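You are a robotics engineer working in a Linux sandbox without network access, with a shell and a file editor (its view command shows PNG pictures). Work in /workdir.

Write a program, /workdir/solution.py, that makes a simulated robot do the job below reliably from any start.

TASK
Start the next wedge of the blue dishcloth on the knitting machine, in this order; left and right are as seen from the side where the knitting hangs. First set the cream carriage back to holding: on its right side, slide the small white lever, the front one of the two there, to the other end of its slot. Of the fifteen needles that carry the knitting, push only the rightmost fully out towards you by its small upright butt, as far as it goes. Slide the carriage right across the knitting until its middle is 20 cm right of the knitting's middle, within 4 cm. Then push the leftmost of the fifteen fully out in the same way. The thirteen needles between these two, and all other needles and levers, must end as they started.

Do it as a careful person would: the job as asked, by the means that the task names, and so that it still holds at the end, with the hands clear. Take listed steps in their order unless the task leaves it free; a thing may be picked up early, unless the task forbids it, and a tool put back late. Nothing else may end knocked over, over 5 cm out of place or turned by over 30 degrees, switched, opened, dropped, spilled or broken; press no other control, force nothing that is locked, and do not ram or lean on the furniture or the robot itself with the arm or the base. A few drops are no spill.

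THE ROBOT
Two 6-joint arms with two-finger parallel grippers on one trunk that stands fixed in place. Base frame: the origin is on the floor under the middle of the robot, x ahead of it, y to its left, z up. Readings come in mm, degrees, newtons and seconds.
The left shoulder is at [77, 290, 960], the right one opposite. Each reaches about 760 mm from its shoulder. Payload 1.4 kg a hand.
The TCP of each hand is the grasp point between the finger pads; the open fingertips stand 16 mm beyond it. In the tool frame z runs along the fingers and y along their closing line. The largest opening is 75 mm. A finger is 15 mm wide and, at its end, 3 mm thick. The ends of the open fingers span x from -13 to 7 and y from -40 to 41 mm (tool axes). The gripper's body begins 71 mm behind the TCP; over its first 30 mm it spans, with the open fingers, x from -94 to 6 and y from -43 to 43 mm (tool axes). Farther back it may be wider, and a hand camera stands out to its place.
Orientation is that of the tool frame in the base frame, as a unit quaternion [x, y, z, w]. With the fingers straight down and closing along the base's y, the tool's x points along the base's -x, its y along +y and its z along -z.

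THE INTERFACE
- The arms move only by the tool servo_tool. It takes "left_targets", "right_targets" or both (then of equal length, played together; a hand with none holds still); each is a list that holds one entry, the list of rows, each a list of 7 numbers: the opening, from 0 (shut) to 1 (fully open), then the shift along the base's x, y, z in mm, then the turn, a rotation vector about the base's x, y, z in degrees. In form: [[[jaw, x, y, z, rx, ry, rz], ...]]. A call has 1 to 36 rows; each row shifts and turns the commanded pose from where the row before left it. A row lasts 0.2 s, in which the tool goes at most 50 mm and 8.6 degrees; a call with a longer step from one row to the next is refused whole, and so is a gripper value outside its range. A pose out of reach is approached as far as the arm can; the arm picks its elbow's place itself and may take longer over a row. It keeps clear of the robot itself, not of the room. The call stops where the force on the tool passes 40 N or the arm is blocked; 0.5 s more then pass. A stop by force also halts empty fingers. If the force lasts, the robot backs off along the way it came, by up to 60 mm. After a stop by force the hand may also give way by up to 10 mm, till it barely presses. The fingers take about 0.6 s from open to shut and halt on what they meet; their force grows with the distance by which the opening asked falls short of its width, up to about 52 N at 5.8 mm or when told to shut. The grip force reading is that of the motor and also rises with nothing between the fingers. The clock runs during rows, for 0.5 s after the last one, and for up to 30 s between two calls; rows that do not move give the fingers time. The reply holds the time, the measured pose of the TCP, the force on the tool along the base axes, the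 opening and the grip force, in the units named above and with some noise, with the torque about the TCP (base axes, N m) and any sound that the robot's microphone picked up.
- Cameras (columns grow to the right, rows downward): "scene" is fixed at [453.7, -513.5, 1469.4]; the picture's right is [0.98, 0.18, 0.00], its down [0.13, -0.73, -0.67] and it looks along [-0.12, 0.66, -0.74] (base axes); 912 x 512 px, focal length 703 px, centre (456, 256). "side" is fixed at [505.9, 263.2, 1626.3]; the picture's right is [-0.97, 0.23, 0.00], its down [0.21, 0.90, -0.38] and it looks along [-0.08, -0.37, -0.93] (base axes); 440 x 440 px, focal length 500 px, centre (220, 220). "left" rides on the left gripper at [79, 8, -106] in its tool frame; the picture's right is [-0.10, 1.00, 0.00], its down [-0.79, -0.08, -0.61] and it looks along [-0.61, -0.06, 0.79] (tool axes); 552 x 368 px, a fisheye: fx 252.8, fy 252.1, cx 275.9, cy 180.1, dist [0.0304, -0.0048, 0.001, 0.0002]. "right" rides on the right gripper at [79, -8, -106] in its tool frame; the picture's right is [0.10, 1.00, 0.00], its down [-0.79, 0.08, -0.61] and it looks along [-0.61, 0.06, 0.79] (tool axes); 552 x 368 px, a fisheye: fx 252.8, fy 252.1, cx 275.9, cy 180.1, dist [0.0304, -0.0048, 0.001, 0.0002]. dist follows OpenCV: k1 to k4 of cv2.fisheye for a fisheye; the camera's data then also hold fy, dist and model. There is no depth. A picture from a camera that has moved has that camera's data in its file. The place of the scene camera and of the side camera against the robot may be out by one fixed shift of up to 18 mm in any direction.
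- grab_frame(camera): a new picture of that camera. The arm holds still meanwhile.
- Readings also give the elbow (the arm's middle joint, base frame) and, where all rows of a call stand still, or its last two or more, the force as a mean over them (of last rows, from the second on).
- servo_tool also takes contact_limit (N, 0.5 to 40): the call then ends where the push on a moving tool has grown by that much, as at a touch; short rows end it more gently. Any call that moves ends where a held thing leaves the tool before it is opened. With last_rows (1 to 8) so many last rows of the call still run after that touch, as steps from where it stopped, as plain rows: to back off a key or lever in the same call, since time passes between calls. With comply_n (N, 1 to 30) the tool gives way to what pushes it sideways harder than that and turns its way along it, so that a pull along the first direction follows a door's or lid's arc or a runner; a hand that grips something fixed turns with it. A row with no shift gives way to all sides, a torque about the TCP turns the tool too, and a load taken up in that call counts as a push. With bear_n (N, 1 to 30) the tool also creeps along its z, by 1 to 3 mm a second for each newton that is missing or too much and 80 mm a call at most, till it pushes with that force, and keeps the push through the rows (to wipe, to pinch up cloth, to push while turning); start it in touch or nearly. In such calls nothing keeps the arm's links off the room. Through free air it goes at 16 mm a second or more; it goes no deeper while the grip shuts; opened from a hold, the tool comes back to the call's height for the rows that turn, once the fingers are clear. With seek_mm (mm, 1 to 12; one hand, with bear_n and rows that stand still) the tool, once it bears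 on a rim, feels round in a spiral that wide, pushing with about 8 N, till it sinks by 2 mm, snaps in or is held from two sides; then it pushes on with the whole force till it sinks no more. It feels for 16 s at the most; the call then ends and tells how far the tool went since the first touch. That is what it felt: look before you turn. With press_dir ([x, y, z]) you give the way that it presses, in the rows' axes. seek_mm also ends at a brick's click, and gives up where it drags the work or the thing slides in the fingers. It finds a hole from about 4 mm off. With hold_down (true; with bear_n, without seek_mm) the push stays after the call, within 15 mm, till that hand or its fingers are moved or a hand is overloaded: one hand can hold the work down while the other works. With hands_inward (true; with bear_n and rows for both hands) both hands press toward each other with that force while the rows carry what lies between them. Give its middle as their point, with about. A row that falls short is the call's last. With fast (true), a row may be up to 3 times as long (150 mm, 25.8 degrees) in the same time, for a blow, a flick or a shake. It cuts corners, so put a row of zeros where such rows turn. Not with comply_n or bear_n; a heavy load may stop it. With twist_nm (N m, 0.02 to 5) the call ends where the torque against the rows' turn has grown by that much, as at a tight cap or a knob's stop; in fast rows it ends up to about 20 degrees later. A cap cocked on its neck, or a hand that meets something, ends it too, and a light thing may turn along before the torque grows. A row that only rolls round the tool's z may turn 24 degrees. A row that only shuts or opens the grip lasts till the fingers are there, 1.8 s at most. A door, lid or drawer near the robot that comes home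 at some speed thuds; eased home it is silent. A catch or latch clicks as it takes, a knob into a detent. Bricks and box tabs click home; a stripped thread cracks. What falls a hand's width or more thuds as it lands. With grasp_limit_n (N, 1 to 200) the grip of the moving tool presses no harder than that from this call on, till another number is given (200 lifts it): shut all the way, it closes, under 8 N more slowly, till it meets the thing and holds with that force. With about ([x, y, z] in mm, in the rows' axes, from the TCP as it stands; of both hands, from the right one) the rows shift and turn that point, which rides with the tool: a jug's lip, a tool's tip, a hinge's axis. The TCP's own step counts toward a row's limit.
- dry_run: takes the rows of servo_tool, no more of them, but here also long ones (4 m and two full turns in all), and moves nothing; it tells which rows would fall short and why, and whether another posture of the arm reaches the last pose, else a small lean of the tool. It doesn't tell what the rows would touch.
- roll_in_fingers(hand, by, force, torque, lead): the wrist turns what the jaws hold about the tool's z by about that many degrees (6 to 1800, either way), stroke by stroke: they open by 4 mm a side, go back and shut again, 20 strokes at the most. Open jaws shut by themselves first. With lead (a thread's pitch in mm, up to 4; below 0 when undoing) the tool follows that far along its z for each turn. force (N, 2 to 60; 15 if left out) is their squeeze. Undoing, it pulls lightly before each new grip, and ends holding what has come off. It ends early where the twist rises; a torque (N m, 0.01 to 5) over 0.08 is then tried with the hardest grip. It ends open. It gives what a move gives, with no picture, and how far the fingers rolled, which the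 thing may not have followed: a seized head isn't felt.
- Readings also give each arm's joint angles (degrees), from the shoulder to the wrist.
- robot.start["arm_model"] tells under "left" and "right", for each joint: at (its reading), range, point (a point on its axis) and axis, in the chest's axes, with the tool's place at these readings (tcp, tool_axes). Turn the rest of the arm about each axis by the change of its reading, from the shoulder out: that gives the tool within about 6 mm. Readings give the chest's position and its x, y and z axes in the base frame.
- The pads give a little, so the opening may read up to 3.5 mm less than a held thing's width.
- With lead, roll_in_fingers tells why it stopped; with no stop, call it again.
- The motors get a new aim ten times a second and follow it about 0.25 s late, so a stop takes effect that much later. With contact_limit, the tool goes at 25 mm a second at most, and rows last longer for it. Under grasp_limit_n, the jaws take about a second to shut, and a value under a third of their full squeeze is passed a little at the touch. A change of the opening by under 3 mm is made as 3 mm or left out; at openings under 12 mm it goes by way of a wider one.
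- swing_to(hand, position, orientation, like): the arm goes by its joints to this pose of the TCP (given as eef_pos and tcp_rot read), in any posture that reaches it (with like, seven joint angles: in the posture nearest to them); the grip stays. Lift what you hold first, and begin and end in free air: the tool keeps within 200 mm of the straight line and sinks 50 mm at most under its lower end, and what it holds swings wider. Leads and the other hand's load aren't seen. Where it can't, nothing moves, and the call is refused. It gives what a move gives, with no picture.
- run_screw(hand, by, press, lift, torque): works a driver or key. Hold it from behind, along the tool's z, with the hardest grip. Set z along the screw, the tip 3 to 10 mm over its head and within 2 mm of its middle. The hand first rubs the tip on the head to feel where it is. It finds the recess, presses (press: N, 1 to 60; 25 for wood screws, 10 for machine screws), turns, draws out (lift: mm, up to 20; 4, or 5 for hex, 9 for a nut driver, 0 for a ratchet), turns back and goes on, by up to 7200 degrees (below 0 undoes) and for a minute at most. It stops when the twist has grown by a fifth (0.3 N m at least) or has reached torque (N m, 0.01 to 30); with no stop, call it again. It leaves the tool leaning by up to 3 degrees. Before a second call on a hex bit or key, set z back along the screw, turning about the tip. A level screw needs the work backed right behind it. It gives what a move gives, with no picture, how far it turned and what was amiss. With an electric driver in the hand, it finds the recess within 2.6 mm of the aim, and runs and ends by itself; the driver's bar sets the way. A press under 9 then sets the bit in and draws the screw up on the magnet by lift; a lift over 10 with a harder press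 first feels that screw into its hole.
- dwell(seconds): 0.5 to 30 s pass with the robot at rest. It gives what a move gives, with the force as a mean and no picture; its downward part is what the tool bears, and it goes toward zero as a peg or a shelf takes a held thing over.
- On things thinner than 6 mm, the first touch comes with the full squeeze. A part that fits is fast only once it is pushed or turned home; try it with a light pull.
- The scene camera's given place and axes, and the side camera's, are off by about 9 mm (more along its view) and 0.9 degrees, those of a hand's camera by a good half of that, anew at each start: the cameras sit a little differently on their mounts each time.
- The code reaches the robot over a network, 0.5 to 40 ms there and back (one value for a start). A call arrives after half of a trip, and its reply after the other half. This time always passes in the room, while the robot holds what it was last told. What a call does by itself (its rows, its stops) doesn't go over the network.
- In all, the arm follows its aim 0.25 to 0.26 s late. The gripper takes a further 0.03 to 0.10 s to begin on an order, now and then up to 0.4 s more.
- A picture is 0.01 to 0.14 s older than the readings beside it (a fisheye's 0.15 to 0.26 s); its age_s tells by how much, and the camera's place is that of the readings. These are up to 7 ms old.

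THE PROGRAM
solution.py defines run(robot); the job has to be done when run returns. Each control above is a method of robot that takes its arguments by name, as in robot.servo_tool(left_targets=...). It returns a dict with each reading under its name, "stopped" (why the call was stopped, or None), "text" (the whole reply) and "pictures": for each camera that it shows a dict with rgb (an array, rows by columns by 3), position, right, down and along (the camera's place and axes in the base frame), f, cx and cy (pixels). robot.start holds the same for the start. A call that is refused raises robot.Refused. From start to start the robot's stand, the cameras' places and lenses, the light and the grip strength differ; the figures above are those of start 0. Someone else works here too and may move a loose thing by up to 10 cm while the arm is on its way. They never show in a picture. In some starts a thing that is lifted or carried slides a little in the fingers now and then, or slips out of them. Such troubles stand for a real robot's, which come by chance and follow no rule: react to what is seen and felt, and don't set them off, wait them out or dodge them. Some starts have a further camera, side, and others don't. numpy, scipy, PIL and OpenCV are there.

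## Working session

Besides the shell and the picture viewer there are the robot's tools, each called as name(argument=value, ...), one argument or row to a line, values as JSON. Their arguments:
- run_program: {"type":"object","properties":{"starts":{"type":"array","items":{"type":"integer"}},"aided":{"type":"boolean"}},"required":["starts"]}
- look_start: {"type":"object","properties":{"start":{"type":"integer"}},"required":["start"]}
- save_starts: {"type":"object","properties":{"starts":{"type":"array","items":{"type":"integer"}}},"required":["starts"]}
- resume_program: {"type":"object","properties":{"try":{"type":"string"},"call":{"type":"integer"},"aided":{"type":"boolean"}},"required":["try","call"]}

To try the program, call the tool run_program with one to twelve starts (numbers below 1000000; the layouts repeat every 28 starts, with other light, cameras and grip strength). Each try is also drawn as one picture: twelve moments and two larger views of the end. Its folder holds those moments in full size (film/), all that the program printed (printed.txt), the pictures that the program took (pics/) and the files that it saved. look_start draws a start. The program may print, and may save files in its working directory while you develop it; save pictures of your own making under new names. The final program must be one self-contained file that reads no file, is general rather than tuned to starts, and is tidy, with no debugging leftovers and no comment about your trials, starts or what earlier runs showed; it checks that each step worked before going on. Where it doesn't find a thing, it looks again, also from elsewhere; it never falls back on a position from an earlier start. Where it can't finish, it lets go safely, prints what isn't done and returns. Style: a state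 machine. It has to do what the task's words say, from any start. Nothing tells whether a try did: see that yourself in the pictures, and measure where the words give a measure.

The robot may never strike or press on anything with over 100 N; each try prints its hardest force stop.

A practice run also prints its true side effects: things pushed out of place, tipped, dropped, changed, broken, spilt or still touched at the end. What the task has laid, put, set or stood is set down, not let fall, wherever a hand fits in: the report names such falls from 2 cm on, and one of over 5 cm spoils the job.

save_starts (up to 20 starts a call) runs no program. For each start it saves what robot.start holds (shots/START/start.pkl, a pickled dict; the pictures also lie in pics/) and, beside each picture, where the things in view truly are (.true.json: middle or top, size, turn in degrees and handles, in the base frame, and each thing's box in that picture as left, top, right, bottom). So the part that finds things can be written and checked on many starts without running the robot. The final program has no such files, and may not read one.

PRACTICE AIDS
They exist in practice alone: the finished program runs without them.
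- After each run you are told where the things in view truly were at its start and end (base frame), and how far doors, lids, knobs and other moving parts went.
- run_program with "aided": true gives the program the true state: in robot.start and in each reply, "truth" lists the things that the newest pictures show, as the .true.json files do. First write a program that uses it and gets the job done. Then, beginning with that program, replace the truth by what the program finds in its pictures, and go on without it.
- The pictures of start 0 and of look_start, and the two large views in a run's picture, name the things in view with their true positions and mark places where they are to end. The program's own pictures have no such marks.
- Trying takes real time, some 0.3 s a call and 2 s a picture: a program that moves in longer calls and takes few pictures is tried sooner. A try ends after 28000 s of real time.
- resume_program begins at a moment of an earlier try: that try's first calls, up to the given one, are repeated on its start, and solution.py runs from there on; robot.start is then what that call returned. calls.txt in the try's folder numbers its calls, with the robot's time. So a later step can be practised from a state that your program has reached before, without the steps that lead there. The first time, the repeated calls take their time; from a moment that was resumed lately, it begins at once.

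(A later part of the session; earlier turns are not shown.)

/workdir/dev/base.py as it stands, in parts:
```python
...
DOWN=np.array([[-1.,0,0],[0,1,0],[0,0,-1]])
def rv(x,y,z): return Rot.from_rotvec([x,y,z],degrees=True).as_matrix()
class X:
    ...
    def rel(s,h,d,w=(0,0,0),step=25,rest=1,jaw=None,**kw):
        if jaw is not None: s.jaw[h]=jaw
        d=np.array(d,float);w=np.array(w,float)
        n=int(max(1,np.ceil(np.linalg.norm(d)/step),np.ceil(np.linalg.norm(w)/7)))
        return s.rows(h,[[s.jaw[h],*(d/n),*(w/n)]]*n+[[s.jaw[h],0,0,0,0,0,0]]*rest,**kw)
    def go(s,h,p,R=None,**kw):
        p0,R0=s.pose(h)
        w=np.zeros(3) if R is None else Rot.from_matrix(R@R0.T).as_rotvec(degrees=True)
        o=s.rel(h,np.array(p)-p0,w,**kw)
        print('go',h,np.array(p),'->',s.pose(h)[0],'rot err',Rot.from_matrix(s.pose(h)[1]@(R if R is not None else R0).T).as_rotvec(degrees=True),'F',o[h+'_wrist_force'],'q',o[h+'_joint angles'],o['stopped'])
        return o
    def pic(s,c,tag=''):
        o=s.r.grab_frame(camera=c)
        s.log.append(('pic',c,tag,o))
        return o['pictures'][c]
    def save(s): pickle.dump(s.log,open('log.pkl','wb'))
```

```bash
cd /workdir; ls runs/003_start0 runs/003_start0/*/ | head -60; head -c 9000 runs/003_start0/printed.txt; head -12 runs/003_start0/calls.txt
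```

```text
runs/003_start0:
calls.txt
film
film.png
log.pkl
pics
printed.txt
solution.py

runs/003_start0/film/:
00_0s.png
01_6s.png
02_6s.png
03_8s.png
04_13s.png
05_19s.png
06_29s.png
07_34s.png
08_39s.png
09_41s.png
10_42s.png
11_44s.png

runs/003_start0/pics/:
000_left.json
000_left.png
000_right.json
000_right.png
000_scene.json
000_scene.png
000_side.json
000_side.png
005_right.json
005_right.png
008_right.json
008_right.png
009_scene.json
009_scene.png
011_right.json
011_right.png
013_right.json
013_right.png
014_scene.json
014_scene.png
015_side.json
015_side.png
067_right.json
067_right.png
068_scene.json
068_scene.png
069_side.json
069_side.png
071_right.json
071_right.png
072_scene.json
072_scene.png
073_side.json
073_side.png
074_left.json
074_left.png
dict_keys(['stopped', 'text', 'time_s', 'left_eef_pos', 'left_tcp_rot', 'left_wrist_force', 'left_wrist_torque', 'left_width', 'left_grip_force', 'left_joint angles', 'left_elbow', 'right_eef_pos', 'right_tcp_rot', 'right_wrist_force', 'right_wrist_torque', 'right_width', 'right_grip_force', 'right_joint angles', 'right_elbow', 'chest position', 'chest axes', 'truth', 'pictures', 'arm_model'])
time_s: 1.0
left_eef_pos: [304.9, 136.2, 972.7]
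left_tcp_rot: [0.002, 1.0, 0.004, 0.001]
left_wrist_force: [-0.4, 0.2, 1.0]
left_mean force: [-0.11, 0.18, -0.24]
left_wrist_torque: [-0.01, 0.0, 0.0]
left_width: 75.0
left_grip_force: 0.0
left_joint angles: [29.8, 13.3, 0.0, 91.4, 75.5, 90.4, 29.6]
left_elbow: [130.1, 260.0, 1217.1]
right_eef_pos: [319.5, -100.6, 972.8]
right_tcp_rot: [-0.001, 1.0, -0.002, 0.004]
right_wrist_force: [-0.9, 0.5, -0.3]
right_mean force: [0.14, 0.0, 0.07]
right_wrist_torque: [-0.01, -0.01, -0.02]
right_width: 75.0
right_grip_force: 0.2
right_joint angles: [33.5, 19.8, 0.0, 82.8, 77.1, 90.4, 33.4]
right_elbow: [150.7, -239.1, 1208.1]
right joints allow a turn about the tool's z of: [80.0, -160.0]
chest position: [0.1, 0.0, 960.0]
chest axes: [[1.0, 0.0, 0.0], [0.0, 1.0, 0.0], [0.0, 0.0, 1.0]]
dict_keys(['stopped', 'text', 'time_s', 'left_eef_pos', 'left_tcp_rot', 'left_wrist_force', 'left_mean force', 'left_wrist_torque', 'left_width', 'left_grip_force', 'left_joint angles', 'left_elbow', 'right_eef_pos', 'right_tcp_rot', 'right_wrist_force', 'right_mean force', 'right_wrist_torque', 'right_width', 'right_grip_force', 'right_joint angles', 'right_elbow', "right joints allow a turn about the tool's z of", 'chest position', 'chest axes', 'truth', 'pictures']) []
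[ 319.5 -100.6  972.8]
[ 319.5 -100.6  972.8]
go right [ 450 -100  930] -> [449.9 -98.1 932. ] rot err [-0.1 -0.9  0. ] F [-8.5, -2.9, -2.7] q [25.1, 52.1, 0.0, 40.1, 87.1, 90.4, 25.1] None
taken dict_keys(['stopped', 'text', 'taken', 'truth', 'pictures'])
go right [560 -70 900] -> [451.7 -97.8 931.2] rot err [ 0.3 -0.9  0. ] F [-7.1, -2.5, -2.3] q [24.9, 52.5, 0.0, 39.4, 87.1, 90.2, 25.0] None
go right [600 -70 870] -> [455.  -98.3 928.1] rot err [ 0.2 -0.9  0. ] F [-7.3, -2.8, -1.8] q [24.7, 53.7, 0.0, 37.9, 87.4, 90.2, 24.8] None
[0, 1, 0] [454.4 -98.  926.5] [-4.0, -2.1, -1.1] [24.7, 54.0, 0.0, 37.8, 87.6, 90.0, 24.7] 9.1
[0, 1, 0] [454.3 -97.7 926.9] [-4.9, -3.4, -3.2] [24.8, 54.0, 0.0, 37.7, 87.6, 90.0, 24.7] 9.8
[0, 1, 0] [455.2 -96.4 928.7] [1.0, 1.2, 0.3] [24.9, 54.0, 0.0, 37.2, 87.8, 90.0, 24.7] 10.6
[0, 1, 0] [454.9 -95.7 928.7] [-1.0, -0.6, 0.4] [24.9, 54.1, 0.0, 37.2, 87.8, 90.0, 24.9] 11.3
[0, 1, 0] [454.9 -95.7 928.7] [-0.2, -0.5, -0.5] [24.9, 54.1, 0.0, 37.2, 87.8, 90.0, 24.9] 12.0
[0, 1, 0] [455.  -95.2 928.9] [0.0, -0.6, 0.4] [25.0, 54.2, 0.0, 36.8, 88.0, 90.0, 25.0] 12.8
[0, -1, 0] [455.  -95.3 928.8] [-3.2, -1.6, 0.2] [25.0, 54.3, 0.0, 36.8, 88.0, 90.0, 25.0] 13.5
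[0, -1, 0] [455.4 -95.9 929.1] [-0.4, -1.4, -0.2] [24.9, 54.3, 0.0, 36.7, 88.1, 90.0, 24.9] 14.2
[0, -1, 0] [455.1 -96.1 928.2] [2.2, 1.3, 1.6] [24.9, 54.3, 0.0, 36.9, 88.0, 90.0, 24.9] 14.9
[0, -1, 0] [454.3 -97.3 926. ] [3.4, 1.9, 2.2] [24.8, 54.3, 0.0, 37.4, 87.9, 90.0, 24.9] 15.7
[0, -1, 0] [454.3 -98.  926. ] [-1.9, -0.3, -0.6] [24.7, 54.3, 0.0, 37.5, 87.9, 90.0, 24.9] 16.4
[0, -1, 0] [454.2 -98.4 924.4] [9.3, 5.4, 1.9] [24.7, 54.3, 0.0, 37.9, 87.6, 90.0, 24.8] 17.1
[0, -1, 0] [453.9 -98.5 924.2] [-0.1, 0.0, -1.1] [24.7, 54.3, 0.0, 37.9, 87.7, 90.0, 24.9] 17.9
[0, -1, 0] [454.2 -99.1 924.2] [1.5, 1.3, 0.3] [24.6, 54.3, 0.0, 37.9, 87.7, 90.0, 24.7] 18.6
[1, 0, 0] [454.8 -99.2 924.8] [-4.0, -1.0, -2.0] [24.6, 54.3, 0.0, 37.7, 87.7, 90.0, 24.6] 19.3
[1, 0, 0] [455.7 -99.2 926.5] [-5.7, -1.9, -1.7] [24.5, 54.3, 0.0, 37.4, 87.8, 90.0, 24.6] 20.0
[1, 0, 0] [ 457.4 -100.3  927.4] [-6.3, -1.8, -2.3] [24.3, 54.3, 0.0, 37.0, 87.8, 90.0, 24.4] 20.8
[1, 0, 0] [ 457.7 -100.5  927.2] [-8.4, -3.1, -1.6] [24.3, 54.4, 0.0, 37.0, 87.8, 90.0, 24.4] 21.5
[1, 0, 0] [ 457.7 -100.5  927.3] [-8.1, -2.5, -1.6] [24.3, 54.3, 0.0, 37.0, 87.8, 90.0, 24.4] 22.2
[-1, 0, 0] [ 457.7 -100.6  927.3] [-7.7, -2.0, -2.5] [24.3, 54.3, 0.0, 37.0, 87.8, 90.0, 24.4] 22.9
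[-1, 0, 0] [ 457.8 -100.5  927.4] [-1.7, -0.1, 0.0] [24.3, 54.3, 0.0, 37.0, 87.8, 90.0, 24.4] 23.7
[-1, 0, 0] [ 457.  -100.6  926.5] [2.4, 1.9, 1.7] [24.3, 54.3, 0.0, 37.2, 87.7, 90.0, 24.4] 24.4
[-1, 0, 0] [ 455.3 -101.6  922.4] [8.5, 4.4, 2.0] [24.3, 54.3, 0.0, 38.3, 87.3, 90.0, 24.4] 25.1
[-1, 0, 0] [ 454.1 -101.4  920.6] [6.1, 2.2, 1.5] [24.4, 54.3, 0.0, 38.9, 87.1, 90.0, 24.4] 25.9
[-1, 0, 0] [ 454.1 -101.3  919.4] [6.4, 3.3, 1.8] [24.4, 54.2, 0.0, 39.3, 86.9, 90.0, 24.4] 26.6
[-1, 0, 0] [ 453.1 -100.9  918.8] [7.8, 3.1, 1.1] [24.5, 53.9, 0.0, 40.0, 86.5, 90.0, 24.4] 27.3
[-1, 0, 0] [ 452.  -101.6  919.5] [3.0, 1.9, 0.1] [24.4, 53.4, 0.0, 40.7, 86.3, 90.0, 24.4] 28.1
[0, 0, 1] [ 451.5 -101.8  921. ] [6.9, 2.7, 1.6] [24.5, 53.2, 0.0, 40.8, 86.3, 90.0, 24.4] 28.8
[0, 0, 1] [ 451.7 -101.7  922. ] [6.1, 3.4, 0.1] [24.5, 53.0, 0.0, 40.8, 86.3, 90.0, 24.4] 29.5
[0, 0, 1] [ 451.  -101.8  922.2] [1.1, 0.5, -1.8] [24.5, 53.0, 0.0, 40.9, 86.5, 90.0, 24.4] 30.2
[0, 0, 1] [ 451.1 -102.3  923.4] [-2.0, -1.0, -1.7] [24.4, 53.0, 0.0, 40.6, 86.8, 90.0, 24.4] 31.0
[0, 0, 1] [ 451.9 -101.9  926.1] [-7.8, -3.2, -3.0] [24.4, 53.0, 0.0, 39.8, 87.1, 90.0, 24.4] 31.7
[0, 0, 1] [ 451.2 -101.9  927.2] [-4.0, -2.2, -2.1] [24.4, 53.0, 0.0, 39.6, 87.4, 90.0, 24.4] 32.4
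[0, 0, 1] [ 450.7 -101.8  927.4] [-6.0, -2.4, -3.0] [24.5, 53.0, 0.0, 39.6, 87.5, 90.0, 24.4] 33.2
[0, 0, 1] [ 451.3 -102.   929.3] [-2.1, 0.1, -1.2] [24.4, 53.0, 0.0, 39.1, 87.8, 90.0, 24.4] 33.9
[0, 0, -1] [ 451.5 -101.6  929.6] [-4.7, -2.3, -2.9] [24.5, 53.0, 0.0, 39.1, 87.8, 90.0, 24.4] 34.6
[0, 0, -1] [ 451.5 -101.6  929.6] [-4.2, -1.2, -1.1] [24.5, 53.0, 0.0, 39.0, 87.8, 90.0, 24.4] 35.3
[0, 0, -1] [ 451.8 -101.7  929. ] [4.4, 2.6, 2.1] [24.4, 53.0, 0.0, 39.2, 87.6, 90.0, 24.4] 36.1
[0, 0, -1] [ 452.  -101.6  929.1] [9.6, 4.6, 3.2] [24.4, 53.0, 0.0, 39.2, 87.5, 90.0, 24.4] 36.8
[0, 0, -1] [ 451.9 -102.   928.5] [2.3, 0.1, 1.0] [24.4, 53.0, 0.0, 39.3, 87.5, 90.0, 24.4] 37.5
[0, 0, -1] [ 451.1 -101.6  924.8] [5.3, 3.1, 1.0] [24.5, 53.0, 0.0, 40.3, 86.9, 90.0, 24.4] 38.3
[0, 0, -1] [ 451.2 -101.5  924.7] [4.1, 2.4, 1.3] [24.5, 53.0, 0.0, 40.3, 86.8, 90.0, 24.4] 39.0
[0, 0, -1] [ 451.8 -101.9  923.1] [5.9, 2.6, 1.0] [24.4, 53.0, 0.0, 40.7, 86.5, 90.0, 24.4] 39.7
go right [ 560 -100  880] -> [462.9 -99.  926.9] rot err [ 0.7 -1.5  0.1] F [4.7, 2.2, 1.9] q [24.2, 55.6, 0.0, 34.6, 88.2, 89.9, 24.1] None
go right [ 560 -100  880] -> [ 463.9 -100.8  922.8] rot err [  1.6  -0.7 -86.8] F [7.5, 3.6, 2.8] q [24.2, 55.8, 0.0, 35.1, 87.4, 90.0, 21.0] None
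go right [600 -50 850] -> [ 468.2 -100.   918.4] rot err [ 16.3  15.2 -82.4] F [-7.3, -3.1, -2.0] q [24.5, 57.8, 0.0, 32.3, 88.0, 90.3, 18.1] None
go right [ 400 -150  950] -> [ 402.1 -148.2  942.6] rot err [-0.7  0.9  1. ] F [4.7, 2.1, 1.6] q [21.7, 34.0, 0.0, 69.0, 78.1, 90.3, 20.7] None
1 1.0 s servo_tool
2 1.9 s servo_tool
3 2.8 s servo_tool
4 4.8 s servo_tool
5 4.8 s grab_frame
6 5.5 s servo_tool
7 5.5 s grab_frame
8 5.6 s grab_frame
9 6.3 s servo_tool
10 6.3 s grab_frame
11 8.3 s servo_tool
12 8.3 s grab_frame
```

View /workdir/runs/003_start0/film.png

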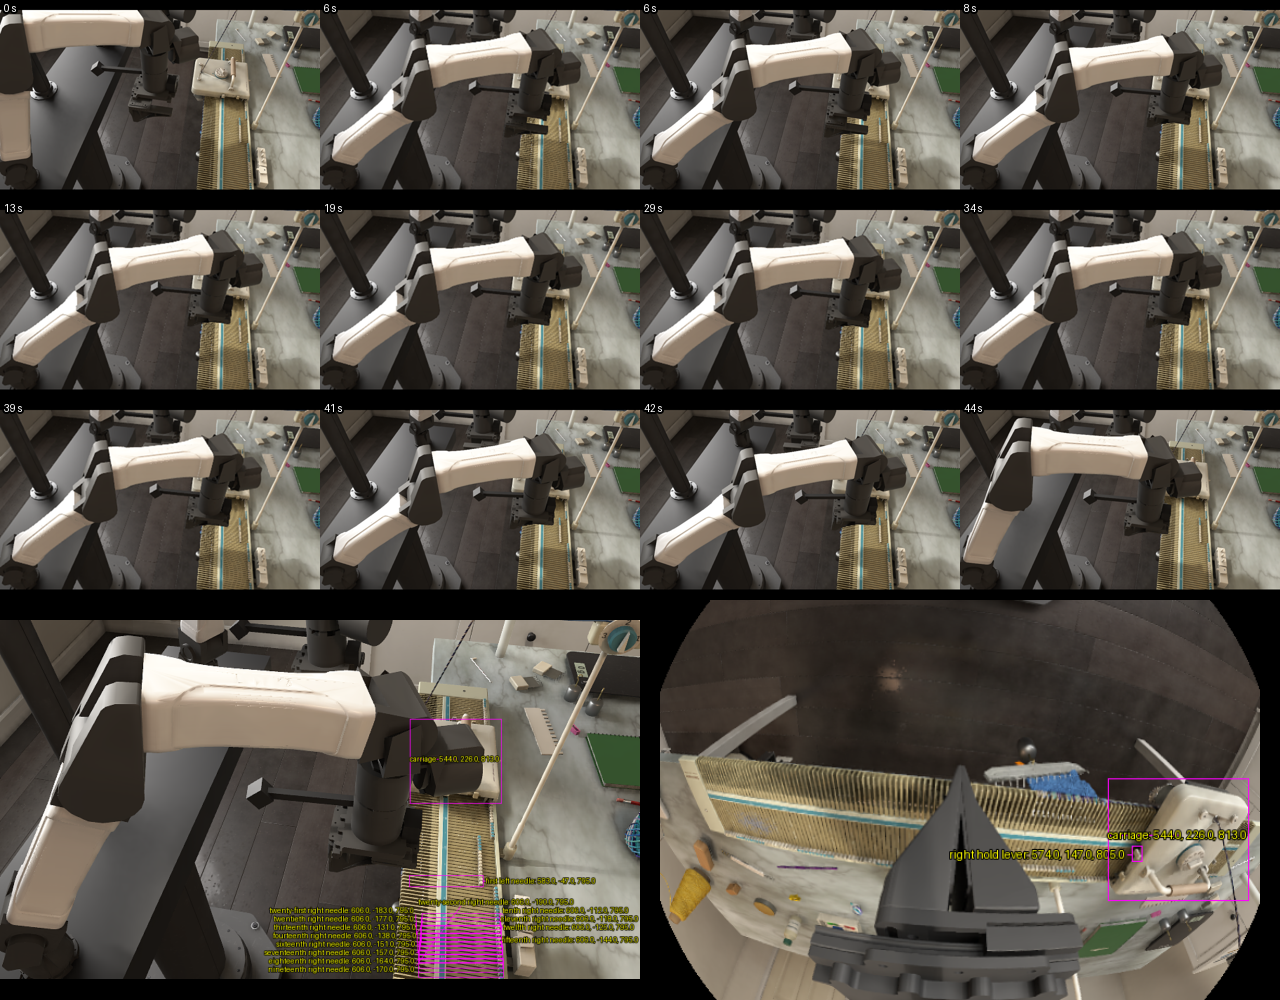

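```bash
cd /workdir; cat > dev/kin.py <<'E'
class Kin:
    def __init__(s,start,h):
        m=start['arm_model'][h]; keep=[i for i,(a,b) in enumerate(m['range']) if b>a]
        s.keep=keep
        C=np.array(start['chest axes']).T; c=np.array(start['chest position'])
        s.at=np.array(m['at'])[keep]; s.rng=np.array(m['range'])[keep]
        s.pt=np.array(m['point'])[keep]@C.T+c; ax=np.array(m['axis'])[keep]@C.T; s.ax=ax/np.linalg.norm(ax,axis=1)[:,None]
        s.tcp=C@np.array(m['tcp'])+c; s.R=Rot.from_matrix(C@np.array(m['tool_axes']).T).as_matrix()
    def fk(s,q):
        R=np.eye(3);t=np.zeros(3);P=[];A=[]
        for i in range(6):
            P.append(R@s.pt[i]+t);A.append(R@s.ax[i])
            Ri=cv2.Rodrigues(s.ax[i]*np.radians(q[i]-s.at[i]))[0]
            t=R@(s.pt[i]-Ri@s.pt[i])+t;R=R@Ri
        return R@s.tcp+t,R@s.R,np.array(P),np.array(A)
    def jac(s,q):
        p,R,P,A=s.fk(q)
        return np.vstack([np.cross(A,p-P).T,A.T])
    def ik(s,p,R,q0=None,it=60):
        q=np.array(s.at if q0 is None else q0,float)
        for _ in range(it):
            pp,RR,P,A=s.fk(q)
            e=np.r_[p-pp,200*cv2.Rodrigues(R@RR.T)[0].ravel()]
            if np.linalg.norm(e)<.05:break
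            J=np.vstack([np.cross(A,pp-P).T,200*A.T])
            dq=np.degrees(np.linalg.solve(J.T@J+25*np.eye(6),J.T@e))
            q=np.clip(q+dq*min(1,15/np.abs(dq).max()),s.rng[:,0],s.rng[:,1])
        return q,np.linalg.norm(e)
    def margin(s,q): return np.minimum(q-s.rng[:,0],s.rng[:,1]-q)
E
cat > dev/reach.py <<'E'
exec(open('dev/base.py').read());exec(open('dev/kin.py').read())
st=pickle.load(open('shots/0/start.pkl','rb'))
K={h:Kin(st,h) for h in('left','right')}
print(K['right'].fk([25.1, 52.1, 40.1, 87.1, 90.4, 25.1])[:3])
def ori(a,b,r): return rv(b,0,0)@rv(0,-a,0)@rv(0,0,r)@DOWN
for h,tip,sg in (('right',[628,-47,797],1),):
  for r in (-120,-90,-60,-30,0,30,60,90,120):
    print('roll',r)
    for b in (0,15,30,45,55):
        out=[]
        for a in (0,10,20,30,40,50):
            R=ori(a,sg*b,sg*r)
            p=np.array(tip)-16*R[:,2]
            q,e=K[h].ik(p,R,[25,70,40,50,90,np.clip(25-r,-110,110)])
            out.append('   ---------   ' if e>1 else '%4d%4d%4d%4d'%tuple(q[2:]))
        print('  b',b,' |'.join(out))
E
python3 dev/reach.py
```

```text
(array([449.7, -98.2, 931.9]), array([[-1.,  0.,  0.],
       [ 0.,  1., -0.],
       [-0., -0., -1.]]), array([[  60. , -300. ,  919.1],
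       [  78.2, -291.5,  960. ],
       [ 266.8, -203.2, 1122.2],
       [ 490.6,  -98.4, 1172.7],
       [ 527.2,  -81.3, 1099.2],
       [ 492. ,  -98.1, 1063.4]]))
roll -120
  b 0    ---------    |   ---------    |   ---------    |   ---------    |   ---------    |   ---------   
  b 15    ---------    |   ---------    |   ---------    |   ---------    |   ---------    |   ---------   
  b 30    ---------    |   ---------    |   ---------    |   ---------    |   ---------    |   ---------   
  b 45    ---------    |   ---------    |   ---------    |   ---------    |   ---------    |   ---------   
  b 55    ---------    |   ---------    |   ---------    |   ---------    |   ---------    |   ---------   
roll -90
  b 0    ---------    |   ---------    |  32  56  97 111 |  62  30 101 110 |  79   9 105 109 |  91  -9 109 107
  b 15    ---------    |   ---------    |  53  39  82 112 |  73  17  87 114 |  87  -1  92 115 |  96 -19  98 115
  b 30    ---------    |  32  52  63 110 |  64  25  68 115 |   ---------    |   ---------    |   ---------   
  b 45    ---------    |  46  37  49 112 |   ---------    |   ---------    |   ---------    |   ---------   
  b 55    ---------    |  50  26  39 116 |   ---------    |   ---------    |   ---------    |   ---------   
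roll -60
  b 0    ---------    |   ---------    |   ---------    |  49  38 101  80 |  71  15 105  79 |  85  -4 109  77
  b 15    ---------    |   ---------    |  34  49  82  82 |  63  23  87  84 |  80   3  92  85 |  91 -14  97  85
  b 30    ---------    |   ---------    |  51  32  68  85 |  73  10  73  89 |  86  -8  79  92 |  96 -26  86  94
  b 45    ---------    |  14  53  49  82 |  60  17  53  90 |  78  -4  60  97 |  90 -23  68 102 |  98 -38  77 106
  b 55    ---------    |  30  38  39  86 |  64   5  45  96 |  81 -16  52 104 |  91 -33  61 110 |  98 -48  72 114
roll -30
  b 0    ---------    |   ---------    |   ---------    |  29  49 101  51 |  61  21 106  50 |  78   0 110  48
  b 15    ---------    |   ---------    |   ---------    |  52  30  87  54 |  73   9  92  55 |  86  -9  98  56
  b 30    ---------    |   ---------    |  36  41  68  55 |  65  15  73  59 |  81  -3  80  63 |  92 -21  87  65
  b 45    ---------    |   ---------    |  50  23  54  61 |  72   0  60  67 |  86 -18  68  72 |  96 -34  77  75
  b 55    ---------    |   ---------    |  56  11  45  67 |  75 -11  52  74 |  88 -29  61  80 |  96 -43  71  84
roll 0
  b 0    ---------    |   ---------    |   ---------    |   ---------    |  52  27 107  21 |  72   5 111  19
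  b 15    ---------    |   ---------    |   ---------    |  42  36  88  26 |  67  13  94  27 |  81  -5 100  27
  b 30    ---------    |   ---------    |  13  53  69  27 |  59  20  74  31 |  77   0  81  34 |  89 -17  88  36
  b 45    ---------    |   ---------    |  44  28  54  32 |  69   3  61  38 |  83 -14  69  43 |  94 -30  78  46
  b 55    ---------    |   ---------    |  52  14  45  38 |  73  -8  53  45 |  86 -25  62  51 |  95 -40  72  54
roll 30
  b 0    ---------    |   ---------    |   ---------    |   ---------    |  47  29 108  -6 |  68   7 113  -8
  b 15    ---------    |   ---------    |   ---------    |  38  38  89  -1 |  64  15  95   0 |  79  -3 101  -1
  b 30    ---------    |   ---------    |   ---------    |  57  21  76   2 |  75   1  83   5 |  87 -15  90   7
  b 45    ---------    |   ---------    |  45  28  55   4 |  69   4  62  10 |  83 -13  71  14 |  93 -28  80  17
  b 55    ---------    |   ---------    |  54  14  46   9 |  74  -7  54  16 |  87 -24  64  22 |  96 -38  74  25
roll 60
  b 0    ---------    |   ---------    |   ---------    |   ---------    |  50  28 109 -34 |  68   6 114 -37
  b 15    ---------    |   ---------    |   ---------    |  44  35  91 -29 |  65  14  97 -29 |  79  -4 103 -29
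  b 30    ---------    |   ---------    |  32  44  71 -28 |  61  18  77 -25 |  77   0  84 -22 |  87 -15  92 -21
  b 45    ---------    |   ---------    |  53  23  57 -23 |  73   2  64 -18 |  85 -14  73 -13 |  94 -28  82 -11
  b 55    ---------    |  23  43  41 -27 |  61  10  48 -18 |  78  -9  56 -11 |  90 -25  66  -6 |  97 -38  76  -3
roll 90
  b 0    ---------    |   ---------    |   ---------    |  26  50 105 -61 |  57  23 110 -63 |  72   2 115 -65
  b 15    ---------    |   ---------    |   ---------    |  54  29  92 -58 |  71  10  98 -57 |  82  -7 105 -58
  b 30    ---------    |   ---------    |  48  35  72 -57 |  69  14  78 -53 |  81  -3  86 -51 |  90 -18  94 -49
  b 45    ---------    |  33  45  51 -59 |  63  17  58 -52 |  79  -1  66 -46 |  89 -17  75 -42 |  96 -31  85 -39
  b 55    ---------    |  47  30  42 -56 |  71   5  49 -46 |  85 -13  58 -40 |  94 -28  68 -35 |  99 -40  79 -32
roll 120
  b 0    ---------    |   ---------    |   ---------    |  48  38 105 -91 |  67  16 110 -92 |  79  -2 116 -95
  b 15    ---------    |   ---------    |  43  44  86 -89 |  65  22  92 -87 |  78   4  99 -87 |  86 -12 105 -87
  b 30    ---------    |  31  54  66 -91 |  61  27  72 -86 |  77   8  79 -83 |  87  -8  87 -80 |  93 -23  95 -79
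  b 45    ---------    |  53  34  51 -89 |  73  11  58 -81 |  86  -7  66 -75 |  94 -22  76 -71 |  99 -35  86 -69
  b 55    ---------    |  61  22  42 -85 |  79  -1  49 -76 |  91 -18  59 -69 |  98 -33  69 -64 | 101 -44  81 -61
```

```bash
cd /workdir; cat > dev/e2.py <<'E'
def ori(a,b,r): return rv(b,0,0)@rv(0,-a,0)@rv(0,0,r)@DOWN
def run(robot):
    x=X(robot)
    x.go('right',[320,-100,960],ori(0,45,0),jaw=0)
    x.go('left',[380,40,960],ori(0,-45,0))
    x.go('right',[330,15,960],ori(0,45,0))
    x.pic('left');x.pic('scene')
    x.go('right',[330,15,960],ori(0,45,-45))
    x.pic('left')
    x.go('right',[330,15,960],ori(0,45,-80))
    x.pic('left');x.pic('scene')
    x.go('right',[325,45,990],ori(0,45,-80))
    x.pic('left')
    x.rel('right',[0,0,0],jaw=.5,rest=4)
    x.pic('left')
    x.go('right',[320,-100,960],ori(0,45,-75),jaw=0)
    x.go('left',[300,200,970],DOWN)
    x.go('right',[450,-100,900],ori(25,15,-75))
    x.pic('right')
    x.go('right',[600,-80,870],ori(25,15,-75))
    x.pic('right');x.pic('scene');x.pic('side')
    x.go('right',[620,-55,835],ori(25,15,-75))
    x.pic('right');x.pic('scene');x.pic('side')
    x.go('right',[600,-80,870],ori(30,30,-30))
    x.go('right',[620,-55,835],ori(30,30,-30))
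    x.pic('right');x.pic('scene')
    x.go('right',[600,-80,870],ori(30,30,0))
    x.go('right',[620,-55,835],ori(30,30,0))
    x.pic('right');x.pic('scene')
    x.go('right',[600,-80,870],ori(25,30,90))
    x.go('right',[620,-55,835],ori(25,30,90))
    x.pic('right');x.pic('scene')
    x.go('right',[400,-150,950],DOWN)
    x.save()
E
cat dev/base.py dev/e2.py > solution.py
```

```text
(no output)
```

run_program(
  starts=[0],
  aided=true,
)

```text
start 0: the program ran to its end; ended at 36 s after 39 calls; force stops 0; side effects: none; picture: runs/004_start0/film.png
truly, at the start (base frame, mm): right hold lever middle [574.0, 147.0, 805.0], slid to 13.0 (shut 0.0, open 13.0); first left needle middle [583.0, -47.0, 795.0], slid to 22.2 (shut 0.0, open 70.0); carriage middle [544.0, 226.0, 813.0], slid to -276.0 (shut -440.0, open 440.0); stitch dial middle [551.0, 226.0, 834.0], turned to 120.0 degrees (shut 0.0, open 240.0); knitting middle [507.0, -2.0, 756.0], its own corners [[499.0, 25.0, 718.0], [508.0, -53.0, 745.0], [508.0, -50.0, 781.0], [508.0, 46.0, 781.0]], 20% lying open; carriage handle middle [587.0, 226.0, 861.0], turned to 0.0 degrees (shut 0.0, open 80.0); cast-on comb middle [506.0, -30.0, 720.0], turned -90.0 degrees; fourth left needle middle [583.0, -27.0, 795.0], slid to 22.2 (shut 0.0, open 70.0); seventh left needle middle [583.0, -8.0, 795.0], slid to 22.2 (shut 0.0, open 70.0); ninth right needle middle [606.0, -105.0, 795.0], slid to 0.0 (shut 0.0, open 70.0); eighth right needle middle [606.0, -99.0, 795.0], slid to 0.0 (shut 0.0, open 70.0); tenth right needle middle [606.0, -112.0, 795.0], slid to 0.0 (shut 0.0, open 70.0); seventh right needle middle [606.0, -92.0, 795.0], slid to 0.0 (shut 0.0, open 70.0); eleventh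 right needle middle [606.0, -118.0, 795.0], slid to 0.0 (shut 0.0, open 70.0); sixth right needle middle [606.0, -86.0, 795.0], slid to 0.0 (shut 0.0, open 70.0); twelfth right needle middle [606.0, -125.0, 795.0], slid to 0.0 (shut 0.0, open 70.0)
truly, at the end (base frame, mm): right hold lever middle [574.0, 147.0, 805.0], slid to 13.0 (shut 0.0, open 13.0); first left needle middle [583.0, -47.0, 795.0], slid to 22.2 (shut 0.0, open 70.0); carriage middle [544.0, 226.0, 813.0], slid to -276.0 (shut -440.0, open 440.0); sixteenth right needle middle [606.0, -151.0, 795.0], slid to 0.0 (shut 0.0, open 70.0); fifteenth right needle middle [606.0, -144.0, 795.0], slid to 0.0 (shut 0.0, open 70.0); seventeenth right needle middle [606.0, -157.0, 795.0], slid to 0.0 (shut 0.0, open 70.0); fourteenth right needle middle [606.0, -138.0, 795.0], slid to 0.0 (shut 0.0, open 70.0); eighteenth right needle middle [606.0, -164.0, 795.0], slid to 0.0 (shut 0.0, open 70.0); thirteenth right needle middle [606.0, -131.0, 795.0], slid to 0.0 (shut 0.0, open 70.0); nineteenth right needle middle [606.0, -170.0, 795.0], slid to 0.0 (shut 0.0, open 70.0); twelfth right needle middle [606.0, -125.0, 795.0], slid to 0.0 (shut 0.0, open 70.0); twentieth right needle middle [606.0, -177.0, 795.0], slid to 0.0 (shut 0.0, open 70.0); eleventh right needle middle [606.0, -118.0, 795.0], slid to 0.0 (shut 0.0, open 70.0); twenty-first right needle middle [606.0, -183.0, 795.0], slid to 0.0 (shut 0.0, open 70.0); tenth right needle middle [606.0, -112.0, 795.0], slid to 0.0 (shut 0.0, open 70.0); twenty-second right needle middle [606.0, -190.0, 795.0], slid to 0.0 (shut 0.0, open 70.0)
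truly, parts that move: right hold lever slides from 0 (shut) to 13 (open) mm: 13 at the start, 13 to 13 on the way, 13 at the end; first left needle slides from 0 (shut) to 70 (open) mm: 22.2 at the start, 22.2 to 22.2 on the way, 22.2 at the end; carriage slides from -440 (shut) to 440 (open) mm: -276 at the start, -276 to -276 on the way, -276 at the end; stitch dial turns from 0 (shut) to 240 (open) degrees: 120 at the start, 120 to 120 on the way, 120 at the end; carriage handle turns from 0 (shut) to 80 (open) degrees: 0 at the start, 0 to 0 on the way, 0 at the end; fourth left needle slides from 0 (shut) to 70 (open) mm: 22.2 at the start, 22.2 to 22.2 on the way, 22.2 at the end; seventh left needle slides from 0 (shut) to 70 (open) mm: 22.2 at the start, 22.2 to 22.2 on the way, 22.2 at the end; ninth right needle slides from 0 (shut) to 70 (open) mm: 0 at the start, 0 to 0 on the way, 0 at the end
 -> [ 321.3 -100.2  958. ] rot err [-0.8  0.7 -0.1] F [1.1, 0.4, -0.6] q [15.3, 8.4, 0.0, 112.1, 45.6, 47.6, 21.1] None
go left [380  40 960] -> [379.8  40.6 964.8] rot err [ 0.3 -0.9 -0.3] F [-0.2, 0.3, 1.0] q [21.5, 21.5, 0.0, 94.2, 43.8, 49.3, 28.4] None
go right [330  15 960] -> [326.7  12.  964.7] rot err [ 0.4 -0.1  0.1] F [-3.1, -3.5, -0.4] q [31.9, 15.0, 0.0, 104.4, 32.4, 52.8, 41.4] None
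go right [330  15 960] -> [331.5  19.4 954.2] rot err [-0.2 -0.3  0.7] F [0.2, 1.0, -0.3] q [30.7, 14.9, 0.0, 111.8, 26.6, 52.5, 84.1] None
go right [330  15 960] -> [332.4  14.9 961. ] rot err [-0.3 -2.2  1.7] F [4.5, 3.1, -0.7] q [30.7, 9.7, 0.0, 118.8, 24.4, 53.0, 117.3] None
go right [325  45 990] -> [331.   15.9 962.1] rot err [-0.3 -2.   1.8] F [2.5, 0.3, -1.0] q [31.0, 9.5, 0.0, 118.8, 24.5, 53.0, 117.6] None
go right [ 320 -100  960] -> [322.9 -99.6 962.8] rot err [-0.3 -0.7 -0.4] F [3.1, 0.6, -0.5] q [11.1, 2.4, 0.0, 124.8, 41.0, 46.5, 90.9] None
go left [300 200 970] -> [300.1 196.6 965.9] rot err [-1.   0.9  0.7] F [0.8, -0.4, 0.4] q [19.2, 7.1, 0.0, 100.4, 73.0, 88.8, 19.9] None
go right [ 450 -100  900] -> [444.9 -99.9 900.7] rot err [0.6 0.5 0.4] F [-3.0, -1.6, 0.1] q [19.6, 14.4, 0.0, 115.3, 22.2, 84.6, 99.1] None
go right [600 -80 870] -> [603.5 -78.8 876. ] rot err [ 0.1 -0.8 -0.3] F [-7.9, -2.1, -1.0] q [16.2, 48.9, 0.0, 67.3, 34.8, 84.2, 96.4] None
go right [620 -55 835] -> [622.2 -58.9 835.1] rot err [-0.1  0.1  0.2] F [-5.4, -3.1, 0.2] q [17.6, 59.0, 0.0, 57.6, 35.1, 84.4, 97.1] None
go right [600 -80 870] -> [597.2 -76.7 855.6] rot err [-0.9  1.3 -0.6] F [6.3, 2.8, -0.5] q [14.4, 49.9, 0.0, 72.9, 20.3, 73.5, 58.7] None
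go right [620 -55 835] -> [623.3 -57.4 846.6] rot err [ 0.6 -1.2  0.2] F [-8.7, -2.3, 0.2] q [15.4, 56.8, 0.0, 63.7, 19.7, 73.2, 59.3] None
go right [600 -80 870] -> [597.8 -79.6 858. ] rot err [-0.1  1.3  0.1] F [1.7, 0.7, -2.3] q [15.5, 51.2, 0.0, 67.0, 24.4, 73.3, 29.6] None
go right [620 -55 835] -> [620. -55. 849.] rot err [ 0.2 -1.3  0.4] F [-8.0, -4.1, -1.3] q [17.5, 57.6, 0.0, 58.5, 23.8, 74.7, 30.7] None
go right [600 -80 870] -> [600.  -79.7 856.4] rot err [ 0.1  1.  -0.9] F [6.8, 2.3, 0.0] q [21.3, 49.2, 0.0, 68.7, 27.4, 74.5, -55.9] None
go right [620 -55 835] -> [620.1 -55.5 850. ] rot err [ 0.5 -1.5  0.3] F [-6.9, -2.7, -0.3] q [22.9, 55.0, 0.0, 60.8, 27.0, 75.2, -55.9] None
go right [ 400 -150  950] -> [ 403.8 -148.5  938.8] rot err [0.  0.6 0.8] F [5.2, 1.6, 0.0] q [21.3, 33.8, 0.0, 70.2, 76.6, 89.8, 20.5] None
```

```bash
cd /workdir; cat > dev/show.py <<'E'
import sys,pickle,cv2,numpy as np,glob
# usage: show.py run cam scale cols [idx...]
run,cam,sc,cols=sys.argv[1],sys.argv[2],float(sys.argv[3]),int(sys.argv[4])
fs=sorted(glob.glob(glob.glob(f'runs/{run}*')[0]+f'/pics/*_{cam}.png'))
if len(sys.argv)>5: fs=[fs[int(i)] for i in sys.argv[5:]]
ims=[]
for f in fs:
    im=cv2.resize(cv2.imread(f),None,fx=sc,fy=sc,interpolation=cv2.INTER_CUBIC if sc>1 else cv2.INTER_AREA)
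    cv2.putText(im,f.split('/')[-1],(5,20),0,.6,(0,255,255),1); ims.append(im)
while len(ims)%cols: ims.append(np.zeros_like(ims[0]))
cv2.imwrite(f'view/{cam}.png',np.vstack([np.hstack(ims[i:i+cols]) for i in range(0,len(ims),cols)]))
print(len(fs))
E
python3 dev/show.py 004 left 1.7 2 1 2 3 5; python3 dev/show.py 004 right 1.7 2 1 2 3 4 5 6;python3 dev/show.py 004 scene 1 2 3 4 5 6 7 2
```

```text
4
6
6
```

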